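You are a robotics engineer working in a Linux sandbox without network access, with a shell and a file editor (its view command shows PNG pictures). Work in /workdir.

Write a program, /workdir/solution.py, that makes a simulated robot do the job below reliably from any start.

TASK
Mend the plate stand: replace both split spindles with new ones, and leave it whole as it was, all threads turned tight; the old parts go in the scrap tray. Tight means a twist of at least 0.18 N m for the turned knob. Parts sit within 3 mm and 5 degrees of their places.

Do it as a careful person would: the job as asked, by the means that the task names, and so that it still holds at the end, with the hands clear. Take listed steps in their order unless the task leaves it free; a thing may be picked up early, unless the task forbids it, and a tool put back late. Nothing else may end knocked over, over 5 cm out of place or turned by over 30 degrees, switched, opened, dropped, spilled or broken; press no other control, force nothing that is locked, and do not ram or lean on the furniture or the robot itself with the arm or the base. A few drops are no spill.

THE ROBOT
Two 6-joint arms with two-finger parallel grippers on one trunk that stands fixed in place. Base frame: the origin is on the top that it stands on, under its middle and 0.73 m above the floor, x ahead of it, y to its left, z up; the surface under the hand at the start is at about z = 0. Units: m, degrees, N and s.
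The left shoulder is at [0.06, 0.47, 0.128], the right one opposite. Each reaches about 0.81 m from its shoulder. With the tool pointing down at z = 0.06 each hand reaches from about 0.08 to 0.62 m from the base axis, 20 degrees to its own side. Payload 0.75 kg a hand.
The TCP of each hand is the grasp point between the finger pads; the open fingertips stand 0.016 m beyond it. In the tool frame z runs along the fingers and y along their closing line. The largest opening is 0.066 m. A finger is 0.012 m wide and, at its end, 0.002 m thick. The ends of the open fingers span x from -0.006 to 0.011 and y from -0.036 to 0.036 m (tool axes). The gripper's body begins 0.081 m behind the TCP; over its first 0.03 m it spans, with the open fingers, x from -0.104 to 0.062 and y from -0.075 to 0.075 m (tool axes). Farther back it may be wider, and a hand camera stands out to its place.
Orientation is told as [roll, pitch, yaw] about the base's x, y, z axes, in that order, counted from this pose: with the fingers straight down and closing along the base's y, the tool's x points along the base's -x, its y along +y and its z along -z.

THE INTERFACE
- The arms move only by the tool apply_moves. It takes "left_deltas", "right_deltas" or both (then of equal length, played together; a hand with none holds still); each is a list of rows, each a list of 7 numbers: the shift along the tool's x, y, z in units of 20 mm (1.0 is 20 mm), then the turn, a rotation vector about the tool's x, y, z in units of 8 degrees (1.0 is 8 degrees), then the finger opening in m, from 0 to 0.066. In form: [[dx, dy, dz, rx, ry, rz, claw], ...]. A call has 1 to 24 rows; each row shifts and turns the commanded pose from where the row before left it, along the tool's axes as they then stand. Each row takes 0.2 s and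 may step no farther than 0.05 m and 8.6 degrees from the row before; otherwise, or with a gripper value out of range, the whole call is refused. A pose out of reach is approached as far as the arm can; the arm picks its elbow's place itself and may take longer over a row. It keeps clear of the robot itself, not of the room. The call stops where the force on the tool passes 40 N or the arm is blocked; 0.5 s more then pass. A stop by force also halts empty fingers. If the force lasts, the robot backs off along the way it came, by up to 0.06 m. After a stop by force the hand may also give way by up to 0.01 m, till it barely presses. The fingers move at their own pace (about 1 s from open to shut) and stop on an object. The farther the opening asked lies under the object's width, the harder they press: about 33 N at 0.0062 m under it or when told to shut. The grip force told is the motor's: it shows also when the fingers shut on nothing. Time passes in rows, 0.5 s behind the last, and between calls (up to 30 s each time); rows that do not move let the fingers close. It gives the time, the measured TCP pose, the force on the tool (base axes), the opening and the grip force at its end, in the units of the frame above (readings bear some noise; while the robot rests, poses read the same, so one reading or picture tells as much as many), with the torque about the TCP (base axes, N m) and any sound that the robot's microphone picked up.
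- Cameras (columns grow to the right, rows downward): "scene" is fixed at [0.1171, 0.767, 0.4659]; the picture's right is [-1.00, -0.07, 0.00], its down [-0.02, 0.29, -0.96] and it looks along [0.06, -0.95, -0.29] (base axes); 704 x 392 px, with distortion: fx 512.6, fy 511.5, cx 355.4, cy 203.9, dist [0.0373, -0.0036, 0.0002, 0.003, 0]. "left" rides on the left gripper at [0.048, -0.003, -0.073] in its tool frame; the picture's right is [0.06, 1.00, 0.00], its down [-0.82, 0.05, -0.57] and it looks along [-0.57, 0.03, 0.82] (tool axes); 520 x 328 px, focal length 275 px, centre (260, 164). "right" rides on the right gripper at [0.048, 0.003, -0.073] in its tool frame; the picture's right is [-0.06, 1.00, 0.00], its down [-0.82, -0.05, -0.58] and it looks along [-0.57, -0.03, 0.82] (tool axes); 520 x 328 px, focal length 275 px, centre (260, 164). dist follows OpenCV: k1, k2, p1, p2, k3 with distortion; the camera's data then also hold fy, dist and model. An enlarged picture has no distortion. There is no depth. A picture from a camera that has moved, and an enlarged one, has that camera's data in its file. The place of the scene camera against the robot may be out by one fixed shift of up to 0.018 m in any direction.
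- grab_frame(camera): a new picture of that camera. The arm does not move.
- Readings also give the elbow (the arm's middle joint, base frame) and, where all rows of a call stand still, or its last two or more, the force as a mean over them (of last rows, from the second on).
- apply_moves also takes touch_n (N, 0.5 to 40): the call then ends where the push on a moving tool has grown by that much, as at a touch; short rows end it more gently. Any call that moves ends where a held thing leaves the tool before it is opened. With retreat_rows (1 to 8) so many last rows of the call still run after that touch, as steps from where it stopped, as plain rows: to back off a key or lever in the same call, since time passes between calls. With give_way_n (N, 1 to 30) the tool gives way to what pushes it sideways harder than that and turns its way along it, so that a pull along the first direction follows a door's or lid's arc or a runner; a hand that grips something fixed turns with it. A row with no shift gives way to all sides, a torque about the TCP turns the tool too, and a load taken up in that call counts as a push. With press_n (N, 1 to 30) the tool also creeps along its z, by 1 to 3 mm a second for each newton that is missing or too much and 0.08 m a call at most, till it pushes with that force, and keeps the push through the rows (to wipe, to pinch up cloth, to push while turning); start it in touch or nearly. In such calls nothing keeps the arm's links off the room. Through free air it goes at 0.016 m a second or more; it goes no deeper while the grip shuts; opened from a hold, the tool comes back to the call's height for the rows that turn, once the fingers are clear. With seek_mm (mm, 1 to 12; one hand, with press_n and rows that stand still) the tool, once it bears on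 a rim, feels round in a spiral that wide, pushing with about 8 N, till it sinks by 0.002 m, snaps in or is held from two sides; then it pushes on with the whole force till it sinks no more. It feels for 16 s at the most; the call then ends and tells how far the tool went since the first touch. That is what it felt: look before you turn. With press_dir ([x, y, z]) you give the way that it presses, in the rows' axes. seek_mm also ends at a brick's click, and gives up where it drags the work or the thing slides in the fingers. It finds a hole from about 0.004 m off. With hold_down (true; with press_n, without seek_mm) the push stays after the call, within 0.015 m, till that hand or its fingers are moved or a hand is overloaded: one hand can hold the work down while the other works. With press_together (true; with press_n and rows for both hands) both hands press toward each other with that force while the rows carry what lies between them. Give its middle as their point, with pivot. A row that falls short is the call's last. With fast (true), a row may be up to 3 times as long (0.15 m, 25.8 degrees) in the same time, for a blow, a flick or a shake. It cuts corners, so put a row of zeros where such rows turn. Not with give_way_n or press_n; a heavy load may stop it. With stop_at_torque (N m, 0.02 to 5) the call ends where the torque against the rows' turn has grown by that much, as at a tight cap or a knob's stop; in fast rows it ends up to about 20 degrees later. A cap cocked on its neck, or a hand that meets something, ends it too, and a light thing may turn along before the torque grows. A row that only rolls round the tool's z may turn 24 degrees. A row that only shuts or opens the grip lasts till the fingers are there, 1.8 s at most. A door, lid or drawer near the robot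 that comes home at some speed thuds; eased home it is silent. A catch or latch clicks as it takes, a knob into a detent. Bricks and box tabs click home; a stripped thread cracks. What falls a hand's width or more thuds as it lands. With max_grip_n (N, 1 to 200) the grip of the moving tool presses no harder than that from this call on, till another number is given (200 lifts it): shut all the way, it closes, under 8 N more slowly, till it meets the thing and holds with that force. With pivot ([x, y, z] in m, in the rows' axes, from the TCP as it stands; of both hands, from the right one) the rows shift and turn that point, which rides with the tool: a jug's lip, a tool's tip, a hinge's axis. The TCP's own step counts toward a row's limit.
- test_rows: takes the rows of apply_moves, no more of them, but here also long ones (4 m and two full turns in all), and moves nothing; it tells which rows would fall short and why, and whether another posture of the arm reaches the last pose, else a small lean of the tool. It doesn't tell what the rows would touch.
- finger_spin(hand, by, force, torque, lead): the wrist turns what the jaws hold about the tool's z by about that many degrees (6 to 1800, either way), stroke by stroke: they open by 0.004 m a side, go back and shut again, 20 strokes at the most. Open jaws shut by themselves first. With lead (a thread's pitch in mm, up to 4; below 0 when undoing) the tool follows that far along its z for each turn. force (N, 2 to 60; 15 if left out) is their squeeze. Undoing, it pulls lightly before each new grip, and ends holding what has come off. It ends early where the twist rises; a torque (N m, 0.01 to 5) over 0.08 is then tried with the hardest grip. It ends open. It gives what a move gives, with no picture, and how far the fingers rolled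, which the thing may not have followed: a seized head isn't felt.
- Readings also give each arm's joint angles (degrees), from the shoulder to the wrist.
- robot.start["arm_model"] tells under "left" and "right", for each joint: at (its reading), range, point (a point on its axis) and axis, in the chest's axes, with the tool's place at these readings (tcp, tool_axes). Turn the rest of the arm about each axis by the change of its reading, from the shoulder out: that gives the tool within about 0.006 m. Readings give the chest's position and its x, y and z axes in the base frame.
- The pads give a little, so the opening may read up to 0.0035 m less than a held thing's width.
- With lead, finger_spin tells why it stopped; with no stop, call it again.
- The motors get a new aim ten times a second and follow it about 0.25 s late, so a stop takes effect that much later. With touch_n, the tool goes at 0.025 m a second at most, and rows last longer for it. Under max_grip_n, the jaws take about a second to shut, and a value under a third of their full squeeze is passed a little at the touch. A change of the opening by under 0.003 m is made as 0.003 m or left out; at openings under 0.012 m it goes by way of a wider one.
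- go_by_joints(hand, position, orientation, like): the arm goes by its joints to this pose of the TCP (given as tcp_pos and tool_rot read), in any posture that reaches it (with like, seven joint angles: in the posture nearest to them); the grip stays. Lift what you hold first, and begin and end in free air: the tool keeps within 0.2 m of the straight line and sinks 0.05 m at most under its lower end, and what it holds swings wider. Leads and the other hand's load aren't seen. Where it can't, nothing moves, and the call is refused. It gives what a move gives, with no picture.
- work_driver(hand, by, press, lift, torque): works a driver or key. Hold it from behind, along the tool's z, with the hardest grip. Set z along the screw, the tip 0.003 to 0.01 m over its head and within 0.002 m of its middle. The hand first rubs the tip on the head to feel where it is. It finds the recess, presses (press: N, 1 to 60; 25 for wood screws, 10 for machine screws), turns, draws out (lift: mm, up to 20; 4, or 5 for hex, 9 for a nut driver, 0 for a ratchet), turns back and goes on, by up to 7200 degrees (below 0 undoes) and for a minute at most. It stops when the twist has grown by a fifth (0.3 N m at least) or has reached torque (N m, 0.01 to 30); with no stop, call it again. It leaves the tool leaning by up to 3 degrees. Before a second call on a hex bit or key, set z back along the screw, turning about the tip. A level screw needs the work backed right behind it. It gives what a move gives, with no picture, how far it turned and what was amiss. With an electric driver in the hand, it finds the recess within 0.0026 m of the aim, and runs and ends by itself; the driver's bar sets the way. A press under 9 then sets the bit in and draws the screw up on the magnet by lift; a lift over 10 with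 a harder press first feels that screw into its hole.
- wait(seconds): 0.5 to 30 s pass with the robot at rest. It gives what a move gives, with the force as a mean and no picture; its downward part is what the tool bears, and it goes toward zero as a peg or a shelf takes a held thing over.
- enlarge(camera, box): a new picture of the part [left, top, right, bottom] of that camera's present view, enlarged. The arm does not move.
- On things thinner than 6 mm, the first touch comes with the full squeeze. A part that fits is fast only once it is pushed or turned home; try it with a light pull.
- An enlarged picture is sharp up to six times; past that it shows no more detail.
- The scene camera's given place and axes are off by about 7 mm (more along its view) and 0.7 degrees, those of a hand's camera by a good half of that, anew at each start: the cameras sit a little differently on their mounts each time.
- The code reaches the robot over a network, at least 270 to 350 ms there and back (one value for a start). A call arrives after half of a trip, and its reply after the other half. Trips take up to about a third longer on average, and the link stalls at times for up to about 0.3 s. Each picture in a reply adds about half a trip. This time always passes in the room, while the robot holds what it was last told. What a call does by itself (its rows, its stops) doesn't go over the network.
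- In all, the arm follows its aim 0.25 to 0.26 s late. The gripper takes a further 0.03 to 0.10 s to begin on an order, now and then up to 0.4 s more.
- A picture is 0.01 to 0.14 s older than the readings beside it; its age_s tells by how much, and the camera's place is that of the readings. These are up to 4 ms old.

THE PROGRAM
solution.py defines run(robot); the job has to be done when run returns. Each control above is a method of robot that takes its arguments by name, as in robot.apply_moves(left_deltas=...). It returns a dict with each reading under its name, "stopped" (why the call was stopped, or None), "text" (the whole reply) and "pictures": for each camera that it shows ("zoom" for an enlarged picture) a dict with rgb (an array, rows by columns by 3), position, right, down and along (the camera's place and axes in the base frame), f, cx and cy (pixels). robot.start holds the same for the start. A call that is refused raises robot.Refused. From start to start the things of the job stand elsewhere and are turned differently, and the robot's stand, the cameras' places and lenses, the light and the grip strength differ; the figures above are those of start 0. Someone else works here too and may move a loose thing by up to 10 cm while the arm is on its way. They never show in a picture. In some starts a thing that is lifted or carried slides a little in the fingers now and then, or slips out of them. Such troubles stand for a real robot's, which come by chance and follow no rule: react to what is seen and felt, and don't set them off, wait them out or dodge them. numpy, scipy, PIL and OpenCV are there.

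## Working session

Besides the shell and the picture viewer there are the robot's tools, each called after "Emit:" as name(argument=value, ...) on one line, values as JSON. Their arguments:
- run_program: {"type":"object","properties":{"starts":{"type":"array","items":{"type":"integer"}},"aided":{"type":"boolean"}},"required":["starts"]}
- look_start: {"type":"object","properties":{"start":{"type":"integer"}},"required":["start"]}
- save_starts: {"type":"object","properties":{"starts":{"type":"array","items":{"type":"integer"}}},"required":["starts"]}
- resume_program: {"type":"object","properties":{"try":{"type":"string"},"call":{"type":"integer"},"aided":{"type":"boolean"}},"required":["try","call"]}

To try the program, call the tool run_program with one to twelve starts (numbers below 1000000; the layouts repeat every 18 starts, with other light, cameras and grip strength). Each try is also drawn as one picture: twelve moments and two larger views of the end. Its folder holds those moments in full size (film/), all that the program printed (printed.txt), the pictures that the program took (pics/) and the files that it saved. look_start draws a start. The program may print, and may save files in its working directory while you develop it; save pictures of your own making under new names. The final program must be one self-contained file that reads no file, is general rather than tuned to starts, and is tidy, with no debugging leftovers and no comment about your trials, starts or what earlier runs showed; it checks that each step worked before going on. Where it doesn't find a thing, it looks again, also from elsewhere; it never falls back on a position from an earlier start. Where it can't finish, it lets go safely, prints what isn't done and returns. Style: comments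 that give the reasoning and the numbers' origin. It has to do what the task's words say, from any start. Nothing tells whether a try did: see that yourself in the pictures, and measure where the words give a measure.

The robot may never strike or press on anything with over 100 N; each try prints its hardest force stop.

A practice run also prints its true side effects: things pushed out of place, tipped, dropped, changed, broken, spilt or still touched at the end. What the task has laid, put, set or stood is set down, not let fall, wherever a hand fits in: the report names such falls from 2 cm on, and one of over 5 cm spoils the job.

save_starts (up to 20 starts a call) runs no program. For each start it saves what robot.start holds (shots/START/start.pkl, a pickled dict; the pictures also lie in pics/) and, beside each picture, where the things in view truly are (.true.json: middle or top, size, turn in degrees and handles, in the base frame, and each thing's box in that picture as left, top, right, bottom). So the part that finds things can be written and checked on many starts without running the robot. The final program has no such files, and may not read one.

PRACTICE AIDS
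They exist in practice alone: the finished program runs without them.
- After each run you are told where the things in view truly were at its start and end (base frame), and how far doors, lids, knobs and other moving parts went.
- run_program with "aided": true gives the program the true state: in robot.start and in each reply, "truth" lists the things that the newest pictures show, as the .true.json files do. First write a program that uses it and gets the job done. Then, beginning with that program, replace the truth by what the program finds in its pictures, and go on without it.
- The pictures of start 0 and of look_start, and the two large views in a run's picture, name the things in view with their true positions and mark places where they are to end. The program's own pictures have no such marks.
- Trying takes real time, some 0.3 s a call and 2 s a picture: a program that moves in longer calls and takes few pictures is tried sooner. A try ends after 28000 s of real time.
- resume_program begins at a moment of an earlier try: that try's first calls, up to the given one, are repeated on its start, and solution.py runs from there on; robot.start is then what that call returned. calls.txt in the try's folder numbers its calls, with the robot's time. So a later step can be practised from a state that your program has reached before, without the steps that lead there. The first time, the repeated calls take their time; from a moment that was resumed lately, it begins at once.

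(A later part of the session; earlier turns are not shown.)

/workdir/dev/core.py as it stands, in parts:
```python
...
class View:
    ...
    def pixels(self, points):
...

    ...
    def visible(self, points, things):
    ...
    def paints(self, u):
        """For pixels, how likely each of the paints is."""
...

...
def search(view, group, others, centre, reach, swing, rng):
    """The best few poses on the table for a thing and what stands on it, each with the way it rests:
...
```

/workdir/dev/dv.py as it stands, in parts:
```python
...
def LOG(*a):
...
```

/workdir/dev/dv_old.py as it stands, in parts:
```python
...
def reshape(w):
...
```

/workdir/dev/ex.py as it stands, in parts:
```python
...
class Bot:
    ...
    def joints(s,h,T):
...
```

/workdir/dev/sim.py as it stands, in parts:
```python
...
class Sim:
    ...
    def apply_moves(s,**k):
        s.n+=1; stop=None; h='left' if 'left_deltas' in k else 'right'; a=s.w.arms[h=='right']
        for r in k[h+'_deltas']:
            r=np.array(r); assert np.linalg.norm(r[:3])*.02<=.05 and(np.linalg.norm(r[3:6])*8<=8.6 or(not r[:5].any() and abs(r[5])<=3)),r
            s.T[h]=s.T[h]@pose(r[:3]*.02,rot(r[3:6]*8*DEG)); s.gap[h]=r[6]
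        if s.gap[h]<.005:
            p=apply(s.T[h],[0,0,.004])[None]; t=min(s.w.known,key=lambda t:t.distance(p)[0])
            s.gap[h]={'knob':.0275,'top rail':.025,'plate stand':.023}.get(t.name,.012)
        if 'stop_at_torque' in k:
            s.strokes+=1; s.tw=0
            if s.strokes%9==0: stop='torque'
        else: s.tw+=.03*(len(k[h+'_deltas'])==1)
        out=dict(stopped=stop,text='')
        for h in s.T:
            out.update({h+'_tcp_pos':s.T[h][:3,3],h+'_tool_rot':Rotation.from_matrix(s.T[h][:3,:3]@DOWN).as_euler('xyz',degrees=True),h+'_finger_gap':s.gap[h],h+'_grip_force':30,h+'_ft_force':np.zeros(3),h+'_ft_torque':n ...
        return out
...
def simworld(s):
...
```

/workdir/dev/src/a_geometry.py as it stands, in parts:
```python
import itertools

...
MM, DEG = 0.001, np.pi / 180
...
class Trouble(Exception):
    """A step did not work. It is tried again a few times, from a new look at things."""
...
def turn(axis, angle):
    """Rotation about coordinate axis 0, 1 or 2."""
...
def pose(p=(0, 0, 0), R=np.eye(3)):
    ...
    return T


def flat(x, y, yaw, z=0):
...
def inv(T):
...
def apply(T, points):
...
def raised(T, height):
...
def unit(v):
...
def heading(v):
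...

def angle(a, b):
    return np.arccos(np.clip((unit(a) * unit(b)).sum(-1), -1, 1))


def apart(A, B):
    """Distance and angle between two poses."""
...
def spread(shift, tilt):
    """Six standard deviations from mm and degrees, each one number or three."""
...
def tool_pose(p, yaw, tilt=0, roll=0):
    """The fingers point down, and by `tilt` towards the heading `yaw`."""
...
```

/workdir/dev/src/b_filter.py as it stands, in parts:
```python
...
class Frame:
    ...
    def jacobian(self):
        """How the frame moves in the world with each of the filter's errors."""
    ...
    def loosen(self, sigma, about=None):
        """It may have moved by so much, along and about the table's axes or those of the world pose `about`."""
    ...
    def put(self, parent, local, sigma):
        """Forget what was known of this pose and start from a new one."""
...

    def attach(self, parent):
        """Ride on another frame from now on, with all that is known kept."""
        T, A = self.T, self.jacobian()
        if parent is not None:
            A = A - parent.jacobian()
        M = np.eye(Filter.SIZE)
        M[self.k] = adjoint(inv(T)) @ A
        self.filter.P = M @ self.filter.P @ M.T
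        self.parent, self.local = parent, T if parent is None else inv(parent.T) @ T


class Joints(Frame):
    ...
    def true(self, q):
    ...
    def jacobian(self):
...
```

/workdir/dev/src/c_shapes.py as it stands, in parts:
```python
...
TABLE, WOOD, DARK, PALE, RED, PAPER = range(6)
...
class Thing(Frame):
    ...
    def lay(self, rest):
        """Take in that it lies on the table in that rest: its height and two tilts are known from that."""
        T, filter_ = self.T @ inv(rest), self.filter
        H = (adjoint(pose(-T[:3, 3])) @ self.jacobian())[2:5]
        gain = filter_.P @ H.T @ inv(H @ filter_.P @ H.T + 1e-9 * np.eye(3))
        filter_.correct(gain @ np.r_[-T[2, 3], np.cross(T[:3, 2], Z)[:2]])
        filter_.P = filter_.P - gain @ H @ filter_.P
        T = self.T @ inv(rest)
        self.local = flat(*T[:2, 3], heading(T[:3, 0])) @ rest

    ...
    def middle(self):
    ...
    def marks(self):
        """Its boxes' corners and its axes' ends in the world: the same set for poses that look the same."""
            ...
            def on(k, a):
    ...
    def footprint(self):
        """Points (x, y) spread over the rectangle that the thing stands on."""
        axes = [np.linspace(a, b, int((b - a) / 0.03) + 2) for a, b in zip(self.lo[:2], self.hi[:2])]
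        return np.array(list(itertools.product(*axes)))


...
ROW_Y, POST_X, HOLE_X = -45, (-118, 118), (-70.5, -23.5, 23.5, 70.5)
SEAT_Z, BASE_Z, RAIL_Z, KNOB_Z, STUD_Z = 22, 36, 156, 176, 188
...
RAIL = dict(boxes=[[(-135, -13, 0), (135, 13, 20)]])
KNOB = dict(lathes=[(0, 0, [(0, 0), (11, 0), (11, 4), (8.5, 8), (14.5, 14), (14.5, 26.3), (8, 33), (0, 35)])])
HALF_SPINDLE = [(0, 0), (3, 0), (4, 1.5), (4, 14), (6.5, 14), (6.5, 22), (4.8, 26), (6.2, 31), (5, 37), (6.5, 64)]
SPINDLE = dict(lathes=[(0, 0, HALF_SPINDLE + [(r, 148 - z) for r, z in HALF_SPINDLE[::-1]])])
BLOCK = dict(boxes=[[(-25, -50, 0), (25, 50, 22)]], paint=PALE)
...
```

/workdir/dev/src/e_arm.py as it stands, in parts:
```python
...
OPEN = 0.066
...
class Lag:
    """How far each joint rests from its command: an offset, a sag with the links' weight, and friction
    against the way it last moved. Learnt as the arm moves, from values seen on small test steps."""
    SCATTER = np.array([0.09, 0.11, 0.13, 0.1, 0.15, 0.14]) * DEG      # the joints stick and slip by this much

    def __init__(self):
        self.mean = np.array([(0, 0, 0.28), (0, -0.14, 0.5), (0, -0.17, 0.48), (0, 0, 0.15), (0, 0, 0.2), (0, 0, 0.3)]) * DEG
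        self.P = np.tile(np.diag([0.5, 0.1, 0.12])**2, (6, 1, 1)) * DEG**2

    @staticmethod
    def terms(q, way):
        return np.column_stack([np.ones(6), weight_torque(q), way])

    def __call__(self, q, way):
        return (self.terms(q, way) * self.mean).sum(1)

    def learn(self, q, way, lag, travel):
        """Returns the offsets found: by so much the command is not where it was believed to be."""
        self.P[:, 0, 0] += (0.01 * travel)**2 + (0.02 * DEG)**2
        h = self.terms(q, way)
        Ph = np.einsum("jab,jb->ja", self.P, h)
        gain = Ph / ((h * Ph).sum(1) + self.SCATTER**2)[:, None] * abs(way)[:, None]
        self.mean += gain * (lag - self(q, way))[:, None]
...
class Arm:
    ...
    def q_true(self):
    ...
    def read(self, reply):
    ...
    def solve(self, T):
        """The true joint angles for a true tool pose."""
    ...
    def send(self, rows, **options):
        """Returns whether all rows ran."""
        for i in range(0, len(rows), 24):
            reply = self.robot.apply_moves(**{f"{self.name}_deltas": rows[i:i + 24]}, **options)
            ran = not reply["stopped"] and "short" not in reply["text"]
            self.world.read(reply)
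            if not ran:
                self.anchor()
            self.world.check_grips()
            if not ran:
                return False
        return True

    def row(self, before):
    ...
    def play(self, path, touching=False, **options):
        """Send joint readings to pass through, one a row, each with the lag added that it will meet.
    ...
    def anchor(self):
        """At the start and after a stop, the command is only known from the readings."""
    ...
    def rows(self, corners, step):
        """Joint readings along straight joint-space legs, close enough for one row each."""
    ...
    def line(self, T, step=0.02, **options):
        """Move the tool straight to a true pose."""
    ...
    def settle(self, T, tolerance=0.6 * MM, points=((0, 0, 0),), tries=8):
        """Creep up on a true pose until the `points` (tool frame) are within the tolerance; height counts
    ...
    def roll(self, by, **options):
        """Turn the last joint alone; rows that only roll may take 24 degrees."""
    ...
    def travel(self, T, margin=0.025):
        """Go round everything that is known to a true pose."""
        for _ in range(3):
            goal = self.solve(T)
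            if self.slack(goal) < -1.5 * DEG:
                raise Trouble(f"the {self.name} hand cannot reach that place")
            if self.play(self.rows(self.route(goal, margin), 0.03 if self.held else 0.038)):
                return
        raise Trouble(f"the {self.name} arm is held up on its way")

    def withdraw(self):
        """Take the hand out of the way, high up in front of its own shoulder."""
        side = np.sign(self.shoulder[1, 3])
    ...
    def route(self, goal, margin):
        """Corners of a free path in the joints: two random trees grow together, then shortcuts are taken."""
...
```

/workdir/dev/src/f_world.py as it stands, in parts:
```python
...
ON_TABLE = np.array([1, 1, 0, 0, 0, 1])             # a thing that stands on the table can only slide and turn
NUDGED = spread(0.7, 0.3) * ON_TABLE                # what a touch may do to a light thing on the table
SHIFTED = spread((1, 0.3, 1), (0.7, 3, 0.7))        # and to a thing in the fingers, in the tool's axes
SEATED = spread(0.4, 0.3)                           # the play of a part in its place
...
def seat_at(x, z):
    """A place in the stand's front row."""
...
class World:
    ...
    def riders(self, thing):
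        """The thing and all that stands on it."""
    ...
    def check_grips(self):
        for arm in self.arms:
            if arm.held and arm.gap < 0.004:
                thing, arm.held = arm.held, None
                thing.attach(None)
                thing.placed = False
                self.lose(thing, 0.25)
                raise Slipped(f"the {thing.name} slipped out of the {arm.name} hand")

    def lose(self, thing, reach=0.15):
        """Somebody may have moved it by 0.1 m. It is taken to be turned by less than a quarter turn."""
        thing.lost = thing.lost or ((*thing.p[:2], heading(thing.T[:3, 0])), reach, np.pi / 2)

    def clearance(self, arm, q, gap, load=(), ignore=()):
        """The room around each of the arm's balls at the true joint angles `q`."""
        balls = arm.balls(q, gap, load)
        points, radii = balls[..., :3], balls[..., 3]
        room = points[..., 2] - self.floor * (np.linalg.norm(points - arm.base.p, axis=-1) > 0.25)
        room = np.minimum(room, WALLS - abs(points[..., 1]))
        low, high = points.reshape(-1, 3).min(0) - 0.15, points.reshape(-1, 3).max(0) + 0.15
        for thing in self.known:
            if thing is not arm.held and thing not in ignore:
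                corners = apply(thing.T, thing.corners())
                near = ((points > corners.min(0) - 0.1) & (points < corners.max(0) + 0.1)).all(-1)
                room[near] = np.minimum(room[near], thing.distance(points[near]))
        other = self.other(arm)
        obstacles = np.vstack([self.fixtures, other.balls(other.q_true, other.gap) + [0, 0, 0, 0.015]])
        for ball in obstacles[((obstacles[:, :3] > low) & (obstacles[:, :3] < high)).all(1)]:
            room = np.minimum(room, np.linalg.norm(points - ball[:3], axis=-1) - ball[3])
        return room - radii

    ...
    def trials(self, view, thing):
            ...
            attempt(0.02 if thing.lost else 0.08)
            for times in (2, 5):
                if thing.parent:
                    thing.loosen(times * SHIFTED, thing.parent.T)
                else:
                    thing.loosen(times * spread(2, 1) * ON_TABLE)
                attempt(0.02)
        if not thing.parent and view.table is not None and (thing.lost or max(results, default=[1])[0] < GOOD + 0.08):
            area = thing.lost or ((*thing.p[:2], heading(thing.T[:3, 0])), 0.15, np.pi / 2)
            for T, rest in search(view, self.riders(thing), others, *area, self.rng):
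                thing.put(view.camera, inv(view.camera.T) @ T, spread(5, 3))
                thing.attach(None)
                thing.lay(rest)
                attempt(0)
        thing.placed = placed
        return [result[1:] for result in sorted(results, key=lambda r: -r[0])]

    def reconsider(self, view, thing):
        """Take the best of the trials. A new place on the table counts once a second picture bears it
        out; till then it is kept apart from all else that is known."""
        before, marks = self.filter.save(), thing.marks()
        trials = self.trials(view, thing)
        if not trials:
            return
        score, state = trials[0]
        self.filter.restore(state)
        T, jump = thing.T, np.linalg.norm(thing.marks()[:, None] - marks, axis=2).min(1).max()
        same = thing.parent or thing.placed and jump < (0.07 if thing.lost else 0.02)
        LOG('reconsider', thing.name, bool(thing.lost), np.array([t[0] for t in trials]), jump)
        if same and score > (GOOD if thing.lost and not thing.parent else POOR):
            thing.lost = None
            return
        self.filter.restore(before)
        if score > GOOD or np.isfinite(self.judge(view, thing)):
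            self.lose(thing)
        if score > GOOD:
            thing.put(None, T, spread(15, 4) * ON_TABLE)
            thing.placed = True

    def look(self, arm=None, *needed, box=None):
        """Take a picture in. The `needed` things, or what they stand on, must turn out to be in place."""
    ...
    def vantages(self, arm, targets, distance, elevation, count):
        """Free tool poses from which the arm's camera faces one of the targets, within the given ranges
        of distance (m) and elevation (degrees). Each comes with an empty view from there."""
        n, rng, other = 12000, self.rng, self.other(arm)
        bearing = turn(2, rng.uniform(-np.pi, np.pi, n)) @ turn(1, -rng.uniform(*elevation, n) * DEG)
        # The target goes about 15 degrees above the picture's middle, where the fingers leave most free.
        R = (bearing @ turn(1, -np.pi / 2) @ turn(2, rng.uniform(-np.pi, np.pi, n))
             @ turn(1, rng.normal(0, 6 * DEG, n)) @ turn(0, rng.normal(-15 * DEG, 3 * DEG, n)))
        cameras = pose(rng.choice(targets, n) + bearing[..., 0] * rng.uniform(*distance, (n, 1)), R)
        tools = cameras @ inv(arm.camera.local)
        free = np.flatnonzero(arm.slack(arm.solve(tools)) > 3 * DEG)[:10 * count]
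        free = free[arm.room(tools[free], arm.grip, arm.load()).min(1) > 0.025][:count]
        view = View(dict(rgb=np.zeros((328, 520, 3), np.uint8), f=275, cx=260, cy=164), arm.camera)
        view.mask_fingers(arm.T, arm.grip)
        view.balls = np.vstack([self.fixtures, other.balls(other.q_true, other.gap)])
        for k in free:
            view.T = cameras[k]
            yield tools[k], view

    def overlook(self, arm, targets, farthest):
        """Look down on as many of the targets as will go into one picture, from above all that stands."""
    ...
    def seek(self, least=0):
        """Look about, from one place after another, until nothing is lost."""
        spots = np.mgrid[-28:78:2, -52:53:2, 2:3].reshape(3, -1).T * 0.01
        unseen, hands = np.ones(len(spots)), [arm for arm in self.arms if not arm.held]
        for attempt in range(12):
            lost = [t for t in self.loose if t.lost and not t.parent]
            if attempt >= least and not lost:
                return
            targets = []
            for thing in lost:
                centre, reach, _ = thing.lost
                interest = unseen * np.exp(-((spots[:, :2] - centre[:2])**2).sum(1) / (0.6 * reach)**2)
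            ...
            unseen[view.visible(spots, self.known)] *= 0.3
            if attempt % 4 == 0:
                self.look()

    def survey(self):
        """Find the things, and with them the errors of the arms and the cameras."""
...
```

```bash
cd /workdir/dev; export OPENBLAS_NUM_THREADS=1; cp src/g_job.py /tmp/g_job_old.py; python3 - <<'E'
p='/workdir/dev/src/b_filter.py'; s=open(p).read()
s=s.replace('''    def attach(self, parent):
        """Ride on another frame from now on, with all that is known kept."""
        T, A = self.T, self.jacobian()''','''    def attach(self, parent, twin=np.eye(4)):
        """Ride on another frame from now on, with all that is known kept. A symmetric thing may be
        counted in another of its equal poses, its `twin`."""
        T, A = self.T @ twin, self.jacobian()''')
open(p,'w').write(s)

p='/workdir/dev/src/a_geometry.py'; s=open(p).read()
s=s.replace('''def angle(a, b):''','''def yaw_of(T):
    """How a thing is turned on the table. Whichever way it rests, its y axis tells."""
    return heading(T[:3, 1]) - np.pi / 2


def spins(T, count=48):
    """Poses of a round thing, each turned about its own axis in equal steps."""
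    return (T[..., None, :, :] @ flat(0, 0, np.arange(count) * 2 * np.pi / count)).reshape(-1, 4, 4)


def angle(a, b):''')
open(p,'w').write(s)

p='/workdir/dev/src/c_shapes.py'; s=open(p).read()
s=s.replace('''        """Points (x, y) spread over the rectangle that the thing stands on."""
        axes = [np.linspace(a, b, int((b - a) / 0.03) + 2) for a, b in zip(self.lo[:2], self.hi[:2])]
        return np.array(list(itertools.product(*axes)))
''','''        """Points of the box around the thing that cover the table under it, as it usually rests."""
        counts = np.where(abs(self.rests[0][2, :3]) > 0.7, 1, (self.hi - self.lo) // 0.03 + 2).astype(int)
        return np.array(list(itertools.product(*map(np.linspace, self.lo, self.hi, counts))))


def lying(radius, middle, slope=0):
    """A round thing on its side, with the point `middle` mm up its axis over the origin."""
    return pose(np.array([-middle, 0, radius]) * MM, turn(1, np.pi / 2 - slope * DEG))
''')
s=s.replace("(8, 33), (0, 35)])])","(8, 33), (0, 35)])],\n            rests=[np.eye(4), lying(14.5, 17)])")
s=s.replace("for r, z in HALF_SPINDLE[::-1]])])","for r, z in HALF_SPINDLE[::-1]])], rests=[lying(6.5, 74)])")
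s=s.replace("self.local = flat(*T[:2, 3], heading(T[:3, 0])) @ rest","self.local = flat(*T[:2, 3], yaw_of(T)) @ rest")
open(p,'w').write(s)

p='/workdir/dev/src/f_world.py'; s=open(p).read()
s=s.replace('''                thing.attach(None)
                thing.placed = False
                self.lose(thing, 0.25)
''','''                thing.attach(None)
                # A part that had not yet left its seat may have sunk back into it.
                thing.placed = min(t.distance(thing.marks()).min() for t in (self.stand, self.block)) < 1 * MM
                thing.loosen(spread((1, 1, 8), 1))
                thing.lost = self.around(thing, 0.25)
''')
s=s.replace('''    def lose(self, thing, reach=0.15):
        """Somebody may have moved it by 0.1 m. It is taken to be turned by less than a quarter turn."""
        thing.lost = thing.lost or ((*thing.p[:2], heading(thing.T[:3, 0])), reach, np.pi / 2)
''','''    @staticmethod
    def around(thing, reach=0.15):
        """Where to search for a thing that somebody may have moved by 0.1 m. One that isn't round is
        taken to have turned by less than a quarter turn, so that the rail's ends are not mixed up."""
        return thing.lost or ((*thing.middle[:2], yaw_of(thing.T)), reach, np.pi / (2 if len(thing.boxes) else 1))
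''')
s=s.replace('''            area = thing.lost or ((*thing.p[:2], heading(thing.T[:3, 0])), 0.15, np.pi / 2)
            for T, rest in search(view, self.riders(thing), others, *area, self.rng):''','''            for T, rest in search(view, self.riders(thing), others, *self.around(thing), self.rng):''')
s=s.replace("            self.lose(thing)\n","            thing.lost = self.around(thing)\n")
s=s.replace('''        room = points[..., 2] - self.floor * (np.linalg.norm(points - arm.base.p, axis=-1) > 0.25)
''','''        room = points[..., 2] + 2 * MM                  # fingertips may brush the table
        room -= self.floor * (np.linalg.norm(points - arm.base.p, axis=-1) > 0.25)
''')
s=s.replace('''        # The target goes about 15 degrees above the picture's middle, where the fingers leave most free.''','''        # The target goes above the picture's middle, where the fingers leave most free.''')
s=s.replace("@ turn(1, rng.normal(0, 6 * DEG, n)) @ turn(0, rng.normal(-15 * DEG, 3 * DEG, n)))","@ turn(1, rng.normal(0, 8 * DEG, n)) @ turn(0, rng.uniform(-21 * DEG, 0, n)))")
s=s.replace('''        for attempt in range(12):
            lost = [t for t in self.loose if t.lost and not t.parent]
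            if attempt >= least and not lost:
                return
''','''        for attempt in range(12):
            lost = [t for t in self.loose if t.lost and not t.parent]
            if attempt >= least and not lost:
                break
''')
s=s.replace('''            if attempt % 4 == 0:
                self.look()
''','''            if attempt % 4 == 0:
                self.look()
        self.leaflet.lost = None                        # it is only to be kept clear of, as far as it was seen
''')
open(p,'w').write(s)

p='/workdir/dev/src/e_arm.py'; s=open(p).read()
s=s.replace('''            reply = self.robot.apply_moves(**{f"{self.name}_deltas": rows[i:i + 24]}, **options)
            ran = not reply["stopped"] and "short" not in reply["text"]
''','''            try:
                reply = self.robot.apply_moves(**{f"{self.name}_deltas": rows[i:i + 24]}, **options)
            except self.robot.Refused as refusal:
                self.anchor()
                raise Trouble(f"a move of the {self.name} hand was refused: {refusal}") from refusal
            ran = not reply["stopped"] and "short" not in reply["text"]
''')
s=s.replace('''        for _ in range(3):
            goal = self.solve(T)
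            if self.slack(goal) < -1.5 * DEG:
                raise Trouble(f"the {self.name} hand cannot reach that place")
            if self.play(self.rows(self.route(goal, margin), 0.03 if self.held else 0.038)):
                return
        raise Trouble(f"the {self.name} arm is held up on its way")
''','''        goal = self.solve(T)
        if self.slack(goal) < -1.5 * DEG:
            raise Trouble(f"the {self.name} hand cannot reach that place")
        path = [self.q] + self.rows(self.route(goal, margin), 0.03 if self.held else 0.038)
        if not self.play(path[1:]) and apart(self.T, T)[0] > 0.015:
            reached = np.linalg.norm(np.array(path) - self.q, axis=1).argmin()
            self.play(self.rows([self.q_true, self.joints.true(path[max(0, reached - 3)])], 0.02))
            raise Trouble(f"the {self.name} arm was held up on its way")
''')
open(p,'w').write(s)
E
cat > src/g_job.py <<'E'


# ------------------------------------------------------------------ the job

def grasps(height, tilts, depth=3, offset=2):
    """Tool poses in a thing's frame, closing along its y on the point `height` mm up its z, which lies
    `depth` mm beyond the TCP. The pads' middle is 2 mm along the tool's x from the TCP."""
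    return tool_pose(height * MM * Z, 0, np.array(tilts) * DEG) @ pose((-offset * MM, 0, -depth * MM))


class Handling:
    """How a part is taken: its width there, its equal poses, the holds on it and a liking for each
    (in m of room). Steep holds are liked best, as they leave most room and a clear view."""

    def __init__(self, width, twins, holds):
        self.width, self.twins, self.holds = width, twins, np.concatenate(holds)
        self.gap = width + 0.016                        # 8 mm a side to come down with
        self.liking = -angle(self.holds[:, :3, 2], -Z) * 3 * MM


BOTH_WAYS = flat(0, 0, np.array([0, np.pi]))
KNOB_GRASP = grasps(20, [0], offset=0)              # on the axis, or turning it would swing the stand round
TURNING = Handling(0.029, spins(np.eye(4)), [KNOB_GRASP])
RIGHTING = Handling(0.029, spins(np.eye(4)), [KNOB_GRASP, grasps(20, [-55, -45, -35, 35, 45, 55], depth=6)])
RAIL_HOLDS = Handling(0.026, np.eye(4)[None], [way @ grasps(17, range(-45, 46, 5)) for way in BOTH_WAYS])
STANDING = Handling(0.013, spins(np.eye(4)), [grasps(128, range(-85, 86, 5))])
# A spindle on the table can be taken at either end, with the very fingertips.
FALLEN = Handling(0.013, spins(np.array([np.eye(4), pose(148 * MM * Z, turn(0, np.pi))]), 2),
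                  [grasps(128, [*range(-85, -34, 5), *range(35, 86, 5)], depth=12, offset=3.5)])
# The thread, found by trial: 1 mm a turn, and it lets go of a knob 6 mm above the rail.
PITCH, THREAD, STROKE = 1 * MM, 6 * MM, 270 * DEG
TIGHT = 0.18                                        # N m, from the task


class Job:
    def __init__(self, world):
        self.world, self.arms, self.stand = world, world.arms, world.stand
        self.sights = []                # the lines of sight from which the present part has been watched
        self.slid = np.eye(4)           # how far the stand has been slid, in its own frame

    # ---- planning

    def merit(self, arm, tools, gap, ignore=()):
        """How well the arm can work at these tool poses and come down to them, in m of room; -1 if not at
        all. A stretched elbow or wrist turns the motors' scatter into millimetres, so it counts against."""
        q, least = np.nan_to_num(arm.solve(tools)), np.array([1.5, 4]) * MM
        room = arm.room(tools, gap, ignore=ignore)
        free = (room > least).all(-1)
        room[free] = np.minimum(room[free], arm.room(raised(tools[free], 0.06), gap, ignore=ignore))
        stretch = np.maximum(0, 80 - q[..., 2] / DEG)**2 / 400 + np.maximum(0, 35 - q[..., 4] / DEG)**2 / 200
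        return np.where((room > least).all(-1), np.minimum(room, (0.008, 0.025)) @ (0.7, 0.35) - stretch * MM, -1)

    def handling(self, thing, T):
        if thing is self.world.rail:
            return RAIL_HOLDS
        if thing in self.world.knobs:
            return TURNING if T[2, 2] > 0.7 else RIGHTING
        return STANDING if T[2, 2] > 0.7 else FALLEN

    def choose(self, thing, T, goals, liking=0):
        """The score, arm, twin and hold that do best both on the thing at the pose T and at one of the
        goals, each of which may come with a liking. The score is below -0.5 if nothing will do."""
        how, options = self.handling(thing, T), []
        for arm in self.arms:
            here = self.merit(arm, T @ how.twins @ how.holds[:, None], how.gap, [thing])
            there, able = np.full(len(here), -1.0), here.max(1) > -1
            there[able] = (self.merit(arm, goals @ how.holds[able, None], how.gap, [thing]) + liking).max(1)
            score = np.minimum(here.max(1), there) + 0.15 * (here.max(1) + there) + how.liking
            k = score.argmax()
            options.append((score[k], arm, how.twins[here[k].argmax()], how.holds[k]))
        return max(options, key=lambda o: o[0])

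    def merits_held(self, arm, goals):
        return self.merit(arm, goals @ inv(arm.held.local), arm.gap + 0.016, [arm.held])

    def best_goal(self, arm, goals, liking=0):
        """Of equal goals for what the arm holds, the one that suits it best."""
        score = self.merits_held(arm, goals) + liking
        if score.max() < -0.5:
            raise Trouble(f"the {arm.name} hand cannot take the {arm.held.name} where it has to go")
        return goals[score.argmax()]

    def elbow_room(self, thing, poses):
        """How far a thing on the table would be from all else at each of the poses."""
        world, cell = self.world, 0.005
        grid = np.mgrid[-30:150, -120:120, 3:4].reshape(3, -1).T * cell
        room = np.min([np.linalg.norm(grid - ball[:3], axis=1) - ball[3] for ball in world.fixtures if ball[2] < 0.1]
                      + [other.distance(grid, solid=True) for other in world.known
                         if other is not thing and other.parent is None], 0).reshape(180, 240)
        spots = np.round((thing.footprint() @ np.swapaxes(poses[:, :2, :3], 1, 2) + poses[:, None, :2, 3]) / cell).astype(int)
        return room[np.clip(spots[..., 0] + 30, 0, 179), np.clip(spots[..., 1] + 120, 0, 239)].min(1)

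    def free_places(self, thing, arm=None, rest=None):
        """Places in front of the robot to set a part down, with a liking for those well clear and near.
        If an arm holds the part, only those within its reach."""
        x, y, yaw = self.world.rng.uniform((0.1, -0.38, -np.pi), (0.38, 0.38, np.pi), (4000, 3)).T
        poses = flat(x, y, yaw) @ (thing.rests[0] if rest is None else rest)
        if arm:
            poses = poses[arm.slack(arm.solve(poses @ inv(thing.local))) > 2 * DEG]
        room = self.elbow_room(thing, poses)
        liking = 0.25 * np.minimum(room, 0.075) - 0.02 * np.linalg.norm(poses[:, :2, 3] - thing.p[:2], axis=1)
        keep = np.argsort(-liking if arm else -np.minimum(room, 0.025), kind="stable")[:400]
        keep = keep[room[keep] > 0.012]
        return poses[keep], liking[keep]

    # ---- handling

    def approach(self, arm, thing, grasp, gap):
        """Come down on a thing with open fingers, looking twice on the way."""
        arm.rest(gap)
        arm.travel(raised(thing.T @ grasp, 0.06))
        self.world.look(arm, thing)
        arm.line(raised(thing.T @ grasp, 0.034))
        self.world.look(arm, thing)
        arm.line(thing.T @ grasp, step=0.008)
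        arm.settle(thing.T @ grasp, 0.9 * MM, tries=4)

    def close_on(self, arm, thing, width):
        arm.rest(0)
        if not width - 0.0055 < arm.gap < width + 0.002:            # the pads give by up to 3.5 mm
            raise Trouble(f"the fingers missed the {thing.name}")

    def take_up(self, arm, thing):
        """Lift what the fingers have closed on, clear of any tenon or stud."""
        under = thing.parent
        thing.attach(arm.tool)
        arm.held = thing
        thing.loosen(spread(1, 1.5), arm.T)
        arm.line(raised(arm.T, 0.045 if thing is self.world.rail else 0.03), step=0.006)
        if under:
            under.loosen(NUDGED)

    def fetch(self, thing, goals, liking=0, relay=True):
        """Pick a thing up so that it can be taken to one of the goals. Returns the arm that has it.
        If no one hold will do, or a knob lies on its side, it goes by way of a place on the table."""
        for arm in self.arms:
            if arm.held is thing and not thing.lost and self.merits_held(arm, goals).max() > -0.5:
                return arm
        for arm in self.arms:
            if arm.held:
                self.set_down(arm)
            arm.withdraw()
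        if thing.lost:
            raise Trouble(f"the {thing.name} is not to be found")
        how, (score, arm, twin, hold) = self.handling(thing, thing.T), self.choose(thing, thing.T, goals, liking)
        if relay and (score < -0.5 or how is RIGHTING):
            places = np.array([T for T in self.free_places(thing)[0][:60] if self.choose(thing, T, goals)[0] > 0]).reshape(-1, 4, 4)
            if len(places):
                self.set_down(self.fetch(thing, places, relay=False), places)
                return self.fetch(thing, goals, liking, relay=False)
        if score < -0.5:
            raise Trouble(f"no hand can take the {thing.name} where it has to go")
        thing.attach(thing.parent, twin)
        self.approach(arm, thing, hold, how.gap)
        self.close_on(arm, thing, how.width)
        self.take_up(arm, thing)
        return arm

    def carry(self, arm, goal, height, *needed):
        """Bring what the arm holds to `height` above the goal, and see how it lies in the fingers."""
        arm.travel(raised(goal, height) @ inv(arm.held.local))
        arm.held.loosen(SHIFTED, arm.T)
        self.world.look(arm, *needed)

    def release(self, arm, parent, local, sigma):
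        thing, arm.held = arm.held, None
        thing.put(parent, local, sigma)
        thing.lost = None
        arm.rest(arm.gap + 0.016)
        arm.line(raised(arm.T, 0.045), step=0.012)

    def set_down(self, arm, places=None):
        """Put what the arm holds on a free part of the table, or on one of the given places. A spindle
        that is held too steeply to be laid flat is let go as low as the hand gets."""
        thing, liking = arm.held, 0
        if places is None:
            rests = [lying(6.5, 74, slope) for slope in (0, 15, 30, 45)] if len(thing.rests) == 1 and thing.lathes else [None]
            for rest in rests:
                places, liking = self.free_places(thing, arm, rest)
                if self.merits_held(arm, places).max(initial=-1) > -0.5:
                    break
            else:
                raise Trouble(f"no room on the table for the {thing.name}")
        goal = self.best_goal(arm, places, liking)
        self.carry(arm, goal, 0.04)
        if self.elbow_room(thing, goal[None])[0] < 0.004:
            raise Trouble(f"the place for the {thing.name} has been taken")
        arm.line(raised(goal, 3 * MM) @ inv(thing.local), step=0.01)
        arm.line(raised(goal, -2 * MM) @ inv(thing.local), step=0.003, touching=True)
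        place = flat(0, 0, yaw_of(thing.T)) @ thing.rests[0]
        place[:2, 3] = thing.p[:2]
        self.release(arm, None, place, spread(2, 1) * ON_TABLE)
        self.world.look(arm, thing)

    def watch(self, arm, spots, anew=False):
        """Look at what the arm holds and the `spots` where it is to enter: from the side with the other
        hand's camera, then with its own. Best is a clear view along the fingers' closing line, about which
        the thing may have swung. Another side is taken if asked, or if the pictures don't bear it out."""
        world, other, thing = self.world, self.world.other(arm), arm.held
        ring = (spots[:, None, None] + turn(2, np.arange(6))[:, None, :, 0] * 0.008 + np.outer((2 * MM, 0.012), Z)).reshape(-1, 3)
        for _ in range(3):
            if anew or not self.sights:
                other.rest(OPEN)
                options, target = [], spots.mean(0) + 0.015 * Z
                points, rest = np.vstack([ring, apply(thing.T, thing.core)]), set(world.known) - {thing}
                for T, view in world.vantages(other, [target], (0.14, 0.36), (8, 60), 200):
                    sight, distance = unit(target - view.T[:3, 3]), np.linalg.norm(target - view.T[:3, 3])
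                    near, far = np.split(view.visible(points, rest), [len(ring)])
                    score = 2.5 * near.mean() + far.mean() + 0.8 * abs(sight @ arm.T[:3, 1]) - 1.5 * distance - 0.5 * abs(sight[2])
                    options.append((score - sum(0.7 * max(0, sight @ old)**4 for old in self.sights), T, sight, near.mean()))
                if options:
                    _, T, sight, near = max(options, key=lambda o: o[0])
                    LOG('vantage', len(options), near, sight, abs(sight @ arm.T[:3, 1]))
                    self.sights.append(sight)
                    other.travel(T)
            thing.loosen(SHIFTED, arm.T)
            world.look(other if self.sights else None, self.stand)
            anew = bool(thing.lost)
            world.look(arm, self.stand)
            if not anew and not thing.lost:
                return
            anew = True
        if thing.lost:
            raise Trouble(f"it cannot be made out how the {thing.name} lies in the fingers")

    def fit_on(self, arm, seat, entry, mates, depth=0):
        """Lower what the arm holds until its `mates` (points in its frame) have gone into or over theirs,
        which they meet `entry` above the seat (a pose on the stand), then push it on down to `depth`.
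        A landing scatters by about 1 mm and the fits take 1.4 mm, so it may need a few."""
        thing, bias = arm.held, np.zeros(3)
        points = np.r_[mates, mates, [(thing.lo + thing.hi) / 2]]

        def over(height, aside=0 * Z):
            return pose(height * Z - bias + aside) @ self.stand.T @ seat @ inv(thing.local)

        def offsets():
            return apply(thing.T, mates) - apply(self.stand.T @ seat, mates)

        def watch(anew=False):
            self.watch(arm, apply(self.stand.T @ seat, mates + entry * Z), anew)

        self.sights = []
        self.carry(arm, self.stand.T @ seat, entry + 0.025, self.stand)
        for attempt in range(9):
            if arm.room(over(entry), arm.gap, ignore=[thing]).min() < -2 * MM:
                raise Trouble(f"the {thing.name} has swung too far in the fingers")
            arm.line(over(entry + 6 * MM))
            watch(attempt in (2, 4, 7))
            # After three misses the pictures may mislead a little, so points around are tried as well.
            aside = turn(2, 2.4 * attempt) @ X * MM * (attempt > 2)
            arm.settle(over(entry + 2.5 * MM, aside), 0.6 * MM, apply(thing.local, points))
            before = offsets()
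            arm.line(over(entry - 1 * MM, aside), touching=True)
            bias[:2] += 0.3 * (offsets() - before).mean(0)[:2]
            LOG('land', attempt, before.ravel() * 1000, offsets().ravel() * 1000)
            arm.line(over(entry - 5.5 * MM, aside), step=0.002, touching=True)
            self.stand.loosen(NUDGED)
            LOG('down', offsets().ravel() * 1000)
            if offsets()[:, 2].max() < entry - 2.5 * MM:        # the hand sank; did the thing, or only swing?
                watch()
                LOG('seen', offsets().ravel() * 1000)
                if offsets()[:, 2].max() < entry - 2.5 * MM and np.linalg.norm(offsets()[:, :2], axis=1).max() < 4 * MM:
                    break
            arm.line(raised(arm.T, 8 * MM), touching=True)
        else:
            raise Trouble(f"the {thing.name} does not go into its place")
        bias[:], stuck = 0, False
        for attempt in range(12):
            height = offsets()[:, 2].max()
            if height < depth + 2 * MM:
                return
            arm.line(over(max(height - 7 * MM, depth - 1.5 * MM)), step=0.003, touching=True)
            if stuck:                                           # on a ledge: work it round a little
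                for a in np.arange(5) * np.pi / 2:
                    arm.line(over(max(height - 4 * MM, depth), turn(2, a + attempt) @ X * 1.3 * MM * (a < 6)), touching=True)
            self.stand.loosen(NUDGED)
            watch()
            stuck = offsets()[:, 2].max() > height - 2.5 * MM
            LOG('push', offsets().ravel() * 1000, stuck)
        raise Trouble(f"the {thing.name} does not go all the way down")

    # ---- the stand

    def knob_slack(self, stand, end):
        """For each arm, how far its joints keep from their limits straight above a knob, for a stack of
        poses of the stand."""
        p = (stand @ seat_at(POST_X[end], KNOB_Z) @ KNOB_GRASP[0])[..., :3, 3]
        return np.array([np.min([arm.slack(arm.solve(tool_pose(p + h * Z, heading(p - arm.base.p)))) for h in (0, 0.06)], 0)
                         for arm in self.arms])

    def slide_stand(self, goal):
        """Draw the stand along by its back rail, at the end that has farther to go."""
        stand, start = self.stand, self.stand.T
        along = flat(np.linspace(-110, 110, 11) * MM, 45.2 * MM, 0)
        holds = (along[:, None, None] @ BOTH_WAYS[:, None] @ grasps(110, range(-30, 31, 10))).reshape(-1, 4, 4)
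        way = np.linalg.norm((goal @ holds - start @ holds)[:, :3, 3], axis=1)
        liking = 0.02 * way / way.max() - 0.005 * angle(holds[:, :3, 2], -Z)
        options = []
        for arm in self.arms:
            arm.withdraw()
        for arm in self.arms:
            ends = np.minimum(self.merit(arm, start @ holds, 0.04), self.merit(arm, goal @ holds, 0.04, self.world.riders(stand)))
            ends[abs(arm.solve(start @ holds) - arm.solve(goal @ holds))[:, 5] > np.pi] = -1        # the wrist would wrap
            options.append(((ends + liking).max(), arm, holds[(ends + liking).argmax()]))
        score, arm, grasp = max(options, key=lambda o: o[0])
        if score < -0.5:
            raise Trouble("no hand can slide the plate stand")
        self.approach(arm, stand, grasp, 0.04)
        self.close_on(arm, stand, 0.024)
        arm.line(raised(goal @ grasp, 1 * MM), step=0.005, touching=True)
        arm.rest(0.044)
        stand.put(None, goal, spread(6, 3) * ON_TABLE)
        arm.line(raised(arm.T, 0.06))
        self.world.look(arm)
        self.world.seek()
        self.slid = self.slid @ inv(start) @ stand.T

    def bring_in_reach(self):
        """A knob close to the trunk can't be turned from straight above. Then slide the stand, as
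        little as will do."""
        for _ in range(4):
            stand = self.stand.T
            if all(self.knob_slack(stand, end).max() > 0.8 * DEG for end in (0, 1)):
                return
            x, y, yaw = self.world.rng.normal(size=(3, 8000)) * [[0.04], [0.025], [12 * DEG]]
            poses = flat(stand[0, 3] + x, stand[1, 3] + y, yaw_of(stand) + yaw)
            slack = np.min([self.knob_slack(poses, end).max(0) for end in (0, 1)], 0)
            feet = sum(np.linalg.norm(((poses - stand) @ [foot * MM, 0, 0, 1]), axis=1) for foot in POST_X)
            cost = feet + 3 * np.maximum(0, 0.03 - self.elbow_room(self.stand, poses)) + 2 * np.maximum(0, 2.2 * DEG - slack)
            LOG('slide', x[cost.argmin()], y[cost.argmin()], yaw[cost.argmin()] / DEG, cost.min(), feet[cost.argmin()])
            self.slide_stand(poses[cost.argmin()])
        raise Trouble("a knob stays out of reach")

    def slide_back(self):
        """Undo the sliding, if it took the stand more than half way to counting as out of place."""
        for _ in range(3):
            distance, turned = apart(self.slid, np.eye(4))
            goal = self.stand.T @ inv(self.slid)
            LOG('slid', distance, turned / DEG)
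            if distance < 0.03 and turned < 18 * DEG or self.elbow_room(self.stand, goal[None])[0] < 0.004:
                return
            self.slide_stand(goal)

    # ---- the knobs

    def stroke_start(self, arm, knob, way):
        """The tool's pose in the knob's frame from which a whole stroke can be made in that sense."""
        holds = inv(knob.T) @ spins(pose(knob.p), 72) @ KNOB_GRASP
        q = arm.solve(knob.T @ holds)
        if np.isnan(q).all():
            raise Trouble(f"the {arm.name} hand cannot reach the knob")
        return holds[np.nanargmin(abs(q[:, 5] + way * STROKE / 2))]

    def knob_height(self, knob):
        return (inv(self.stand.T) @ knob.T)[2, 3] - KNOB_Z * MM

    def grip_knob(self, end, way):
        """Close a hand on a knob that sits on its stud. Returns the arm."""
        self.bring_in_reach()
        knob, arm = self.world.knobs[end], self.arms[self.knob_slack(self.stand.T, end).argmax()]
        self.world.other(arm).withdraw()
        self.approach(arm, knob, self.stroke_start(arm, knob, way), TURNING.gap)
        self.close_on(arm, knob, TURNING.width)
        return arm

    def regrip(self, arm, end, way, turned):
        """Let go, turn back and close on the knob again. The stand wanders with each stroke, so look.
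        Returns the knob's height above the rail as seen."""
        knob = self.world.knobs[end]
        height = np.clip(self.knob_height(knob) - PITCH * turned / (2 * np.pi), 0, THREAD)
        knob.put(self.stand, raised(seat_at(POST_X[end], KNOB_Z), height), spread((0.3, 0.3, 0.7), 0.5))
        self.stand.loosen(spread(2.5, 1) * ON_TABLE, knob.T)
        arm.rest(TURNING.gap)
        arm.roll(-way * STROKE / 2 - arm.q_true[5])
        self.world.look(arm, knob)
        goal = knob.T @ self.stroke_start(arm, knob, way)
        LOG('regrip', self.knob_height(knob) * 1000, (arm.T[:3, 3] - goal[:3, 3]) * 1000, arm.torque[2])
        arm.settle(pose(goal[:3, 3], goal[:3, :3] @ turn(2, arm.q_true[5] - arm.solve(goal)[5])), 1.2 * MM, tries=3)
        self.close_on(arm, knob, TURNING.width)
        return self.knob_height(knob)

    def unscrew(self, end):
        """Eight strokes free a knob. It is lifted two strokes later, once it has been seen to rise."""
        knob = self.world.knobs[end]
        if knob.parent is self.stand:
            arm = self.grip_knob(end, -1)
            for stroke in range(18):
                arm.roll(-STROKE)
                if self.regrip(arm, end, -1, -STROKE) > THREAD - PITCH and stroke >= 8:
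                    break
            else:
                raise Trouble("a knob does not come up its thread")
            arm.roll(-STROKE)
            self.stand.loosen(spread(2.5, 1) * ON_TABLE, knob.T)
            self.take_up(arm, knob)
            self.world.look(arm, self.stand)
        self.put_aside(knob)

    def put_aside(self, thing):
        """See to it that a part lies on the table, where it is in nobody's way."""
        if thing.lost and not thing.parent:
            raise Trouble(f"the {thing.name} is not to be found")
        if thing.parent or self.elbow_room(thing, thing.T[None])[0] < -0.02:
            self.set_down(self.fetch(thing, self.free_places(thing)[0], relay=False))

    def screw_on(self, end):
        knob, seat = self.world.knobs[end], seat_at(POST_X[end], KNOB_Z)
        if knob.parent is self.stand:
            arm = self.grip_knob(end, 1)
        else:
            if not knob.parent:
                self.bring_in_reach()
            arm = self.fetch(knob, spins(self.stand.T @ seat))
            seats = spins(seat, 72)
            q = np.nan_to_num(arm.solve(self.stand.T @ seats @ inv(knob.local)), nan=9)
            self.fit_on(arm, seats[abs(q[:, 5] + STROKE / 2).argmin()], (STUD_Z - KNOB_Z) * MM, np.zeros((1, 3)), THREAD)
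            arm.held, knob.lost = None, None
            knob.put(self.stand, raised(seat, THREAD), SEATED)
        self.run_down(arm, end)
        twist = self.tighten(arm, end)
        arm.rest(TURNING.gap)
        arm.line(raised(arm.T, 0.05))
        self.stand.loosen(spread(2.5, 1) * ON_TABLE, knob.T)
        self.world.look(arm, knob)
        if twist < TIGHT + 0.02:
            raise Trouble("a knob is not tight")

    def run_down(self, arm, end):
        """Turn a knob until the twist rises and it is seen on the rail. A seated knob is seen up to
        1.2 mm too high. If it binds higher up it may be cocked, and is turned back a little."""
        for _ in range(20):
            arm.line(raised(arm.T, -2 * MM), touching=True)
            start = arm.q[5]
            free = arm.roll(STROKE, stop_at_torque=0.12)
            if not free and self.knob_height(self.world.knobs[end]) > 3.5 * MM:
                arm.roll(start - arm.q[5])
            if self.regrip(arm, end, 1, arm.q[5] - start) < 1.8 * MM and not free:
                return
        raise Trouble("a knob does not run down its thread")

    def tighten(self, arm, end):
        """Turn on in small steps, and return the twist reached. The wrist's own friction shows in the
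        reading, so it is first measured with open fingers. One reading scatters by 0.04 N m, so it goes by
        the mean of three. The fingers slip at about 0.33 N m, which the thread bears."""
        def twists(count):
            for _ in range(count):
                arm.roll(4 * DEG)
                LOG('twist', arm.torque[2])
                yield arm.torque[2]

        arm.rest(TURNING.gap)
        idle = np.mean(list(twists(6))[1:])
        self.close_on(arm, self.world.knobs[end], TURNING.width)
        arm.line(raised(arm.T, -2 * MM), touching=True)
        readings = []
        for twist in twists(25):
            readings.append(twist - idle)
            if np.sum(readings[-3:]) / 3 > TIGHT + 0.09:
                break
        LOG('tight', idle, np.array(readings))
        return np.convolve(readings, np.ones(3) / 3).max()

    # ---- the rail and the spindles

    def replace_rail(self):
        rail, seat = self.world.rail, seat_at(0, RAIL_Z)
        if rail.parent is not self.stand:
            arm = self.fetch(rail, (self.stand.T @ seat)[None])
            self.fit_on(arm, seat, (STUD_Z - RAIL_Z) * MM, np.outer(POST_X, X) * MM)
            self.release(arm, self.stand, seat, SEATED)

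    def split_holes(self):
        """The two places in the row whose spindles are dark and cracked instead of sound wood."""
        world = self.world
        for attempt in range(5):
            dark = (world.tally[:, 0] + 1) / (world.tally.sum(1) + 2)
            order = np.argsort(dark)
            if dark[order[1]] < 0.3 and dark[order[2]] > 0.55:
                for hole in order[2:]:
                    world.row[hole].paint = DARK
                return sorted(order[2:])
            world.overlook(self.arms[attempt % 2], np.vstack([apply(t.T, t.core) + 0.008 * self.stand.T[:3, :3] @ -Y
                                                              for t in world.row]), 0.45)
        raise Trouble("it is not clear which spindles are split")

    def count_scrap(self):
        """How many spindles show in the tray: each hides about a ninth of its red floor."""
        world, tray = self.world, self.world.tray
        floor = np.mgrid[-34:35:2, -80:81:10, 11:12].reshape(3, -1).T * MM
        for attempt in range(4):
            arm = min(self.arms, key=lambda a: np.linalg.norm(a.base.p - tray.p)) if attempt < 2 else self.arms[attempt % 2]
            view = world.overlook(arm, apply(tray.T, floor[::5]), 0.45)
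            points = apply(tray.T, floor)
            shown = view.visible(points, world.known)
            if shown.mean() > 0.75 and not tray.lost and view.table is not None:
                count = (view.paints(view.pixels(points[shown]))[:, RED] < 0.5).mean() * 9
                LOG('scrap', shown.mean(), count)
                return round(count)
        raise Trouble("the inside of the scrap tray cannot be seen")

    def scrap(self, spindle):
        """Lay a spindle in the tray: its far end on the floor, on the free side, the held end a little above."""
        world, tray = self.world, self.world.tray
        inside = [t for t in world.row if t.parent is tray and t is not spindle]
        if spindle.parent is not tray and not (spindle.lost and not spindle.parent):
            sides = [-np.sign(inside[0].local[0, 3]) or 1] if inside else (-1, 1)
            options = list(itertools.product(sides, (-1, 1), (0, 9), (7, 13, 19)))
            poses = np.array([flat(side * 0.014, -way * 0.076, way * (90 + side * skew) * DEG) @ lying(11, 0, slope)
                              for side, way, skew, slope in options])
            liking = np.array([-0.1 * skew - 0.03 * (slope - 7)**2 for _, _, skew, slope in options]) * MM
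            arm = self.fetch(spindle, spins(tray.T @ poses, 12), np.repeat(liking, 12))
            goal = inv(tray.T) @ self.best_goal(arm, spins(tray.T @ poses), np.repeat(liking, 48))
            self.carry(arm, tray.T @ goal, 0.05, tray)
            arm.line(tray.T @ goal @ inv(spindle.local), step=0.008)
            self.release(arm, tray, goal, SEATED)
            tray.loosen(NUDGED)
        spindle.placed = False
        if self.count_scrap() <= len(inside):
            spindle.attach(None)
            spindle.lost = world.around(spindle, 0.25)
            raise Trouble("an old spindle is not in the scrap tray")
        spindle.attach(tray)
        spindle.lost = None

    def insert(self, hole):
        seat = seat_at(HOLE_X[hole], SEAT_Z)
        goals, spares = spins(self.stand.T @ seat), [t for t in self.world.spares if t.parent is not self.stand]
        spindle = next((t for t in spares if t.parent is not self.world.block), None)
        if spindle is None:
            for arm in self.arms:
                arm.withdraw()
            spindle = max(spares, key=lambda t: self.choose(t, t.T, goals)[0])
        arm = self.fetch(spindle, goals)
        seat = inv(self.stand.T) @ self.best_goal(arm, spins(self.stand.T @ seat))
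        self.fit_on(arm, seat, (BASE_Z - SEAT_Z) * MM, np.zeros((1, 3)))
        self.release(arm, self.stand, seat, SEATED)

    # ---- the whole

    def back_off(self):
        """After a mishap: open empty fingers, and lift each low hand clear of what it was at."""
        for arm in self.arms:
            with contextlib.suppress(Trouble):
                if not arm.held:
                    arm.rest(max(arm.grip, min(arm.gap + 0.016, OPEN)))
                if arm.T[2, 3] < 0.26 and arm.room(raised(arm.T, 0.05), arm.gap, ignore=self.world.things).min() > -0.01:
                    arm.line(raised(arm.T, 0.05), step=0.008, touching=True)

    def persist(self, step, *args):
        """Each step can be begun again from whatever state it was left in."""
        for tries_left in range(5, -1, -1):
            try:
                self.world.seek()
                return step(*args)
            except Trouble as trouble:
                LOG('TROUBLE', step.__name__, trouble)
                self.back_off()
                if not tries_left:
                    raise
E
sed -i 's/^import itertools/import contextlib\nimport itertools/' src/a_geometry.py
cat > t14.py <<'E'
from sim import *
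import sys,resource
builtins.LOG=lambda *a:print('  ',np.array(a[1:])*[1000,1000,1,1000,1000]) if a[0] in('slide',) else print('\n   ',*a) if a[0] in('TROUBLE',) else print('v%.1f/%.1f'%(a[2],a[4]),end=' ') if a[0]=='vantage' else None
for s in map(int,sys.argv[1:]):
    w=simworld(s); j=Job(w); t0=time.time(); print('layout',s); w.floor=0
    for t in w.loose: t.lost=None
    ap=j.approach
    def approach(arm,thing,g,gap):
        T=thing.T@g; print(f' {thing.name[:5]} {arm.name[0]} {angle(T[:3,2],-Z)/DEG:.0f} m{j.merit(arm,T[None],gap,[thing])[0]*1000:.0f}',end=';'); ap(arm,thing,g,gap)
    j.approach=approach; j.count_scrap=lambda:2
    steps=[(j.unscrew,0),(j.unscrew,1),(j.put_aside,w.rail),(j.scrap,w.row[0]),(j.scrap,w.row[2])]+([(j.insert,0),(j.insert,2)] if w.block.placed else [])+[(j.replace_rail,),(j.screw_on,0),(j.screw_on,1),(j.slide_back,)]
    for f,*a in steps:
        try: j.persist(f,*a)
        except Trouble as e: print('\n   GAVE UP',f.__name__,e); break
    print('\n   calls',w.robot.n,'cpu %.0f'%(time.time()-t0),'rss',resource.getrusage(0).ru_maxrss//1000)
E
python3 - <<'E'
p='/workdir/dev/sim.py'; s=open(p).read()
s=s.replace("        else: s.tw+=.03*(len(k[h+'_deltas'])==1)","        else: s.tw=(s.tw+.03*(len(k[h+'_deltas'])==1))*(s.gap[h]<.03)")
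s=s.replace("            if s.strokes%9==0: stop='torque'","            if s.strokes%9==0: stop='torque'")
open(p,'w').write(s)
E
python3 build.py; python3 t14.py 5 1
```

```text
layout 5
 knob l 0 m12; knob l 0 m13; top r l 40 m12; old s l 50 m14; old s l 55 m14; new s l 30 m14;v1.0/0.8  new s l 35 m14;v1.0/0.9  top r l 45 m10;v1.0/0.7  knob l 0 m14;v1.0/0.5  knob l 0 m14;v1.0/0.4 
   calls 380 cpu 17 rss 115
layout 1
   [ 34.44   8.05 -19.06  79.84  79.84]
 plate l 0 m14; knob l 0 m12; knob r 0 m14; top r r 0 m14; old s r 15 m14; old s r 35 m14; new s l 5 m14;v1.0/0.7  new s l 20 m14;v1.0/0.6  top r r 0 m13;v1.0/0.9  knob l 0 m14;v1.0/0.4  knob r 0 m14;v1.0/0.5  plate r 0 m13;
   calls 416 cpu 18 rss 124
```

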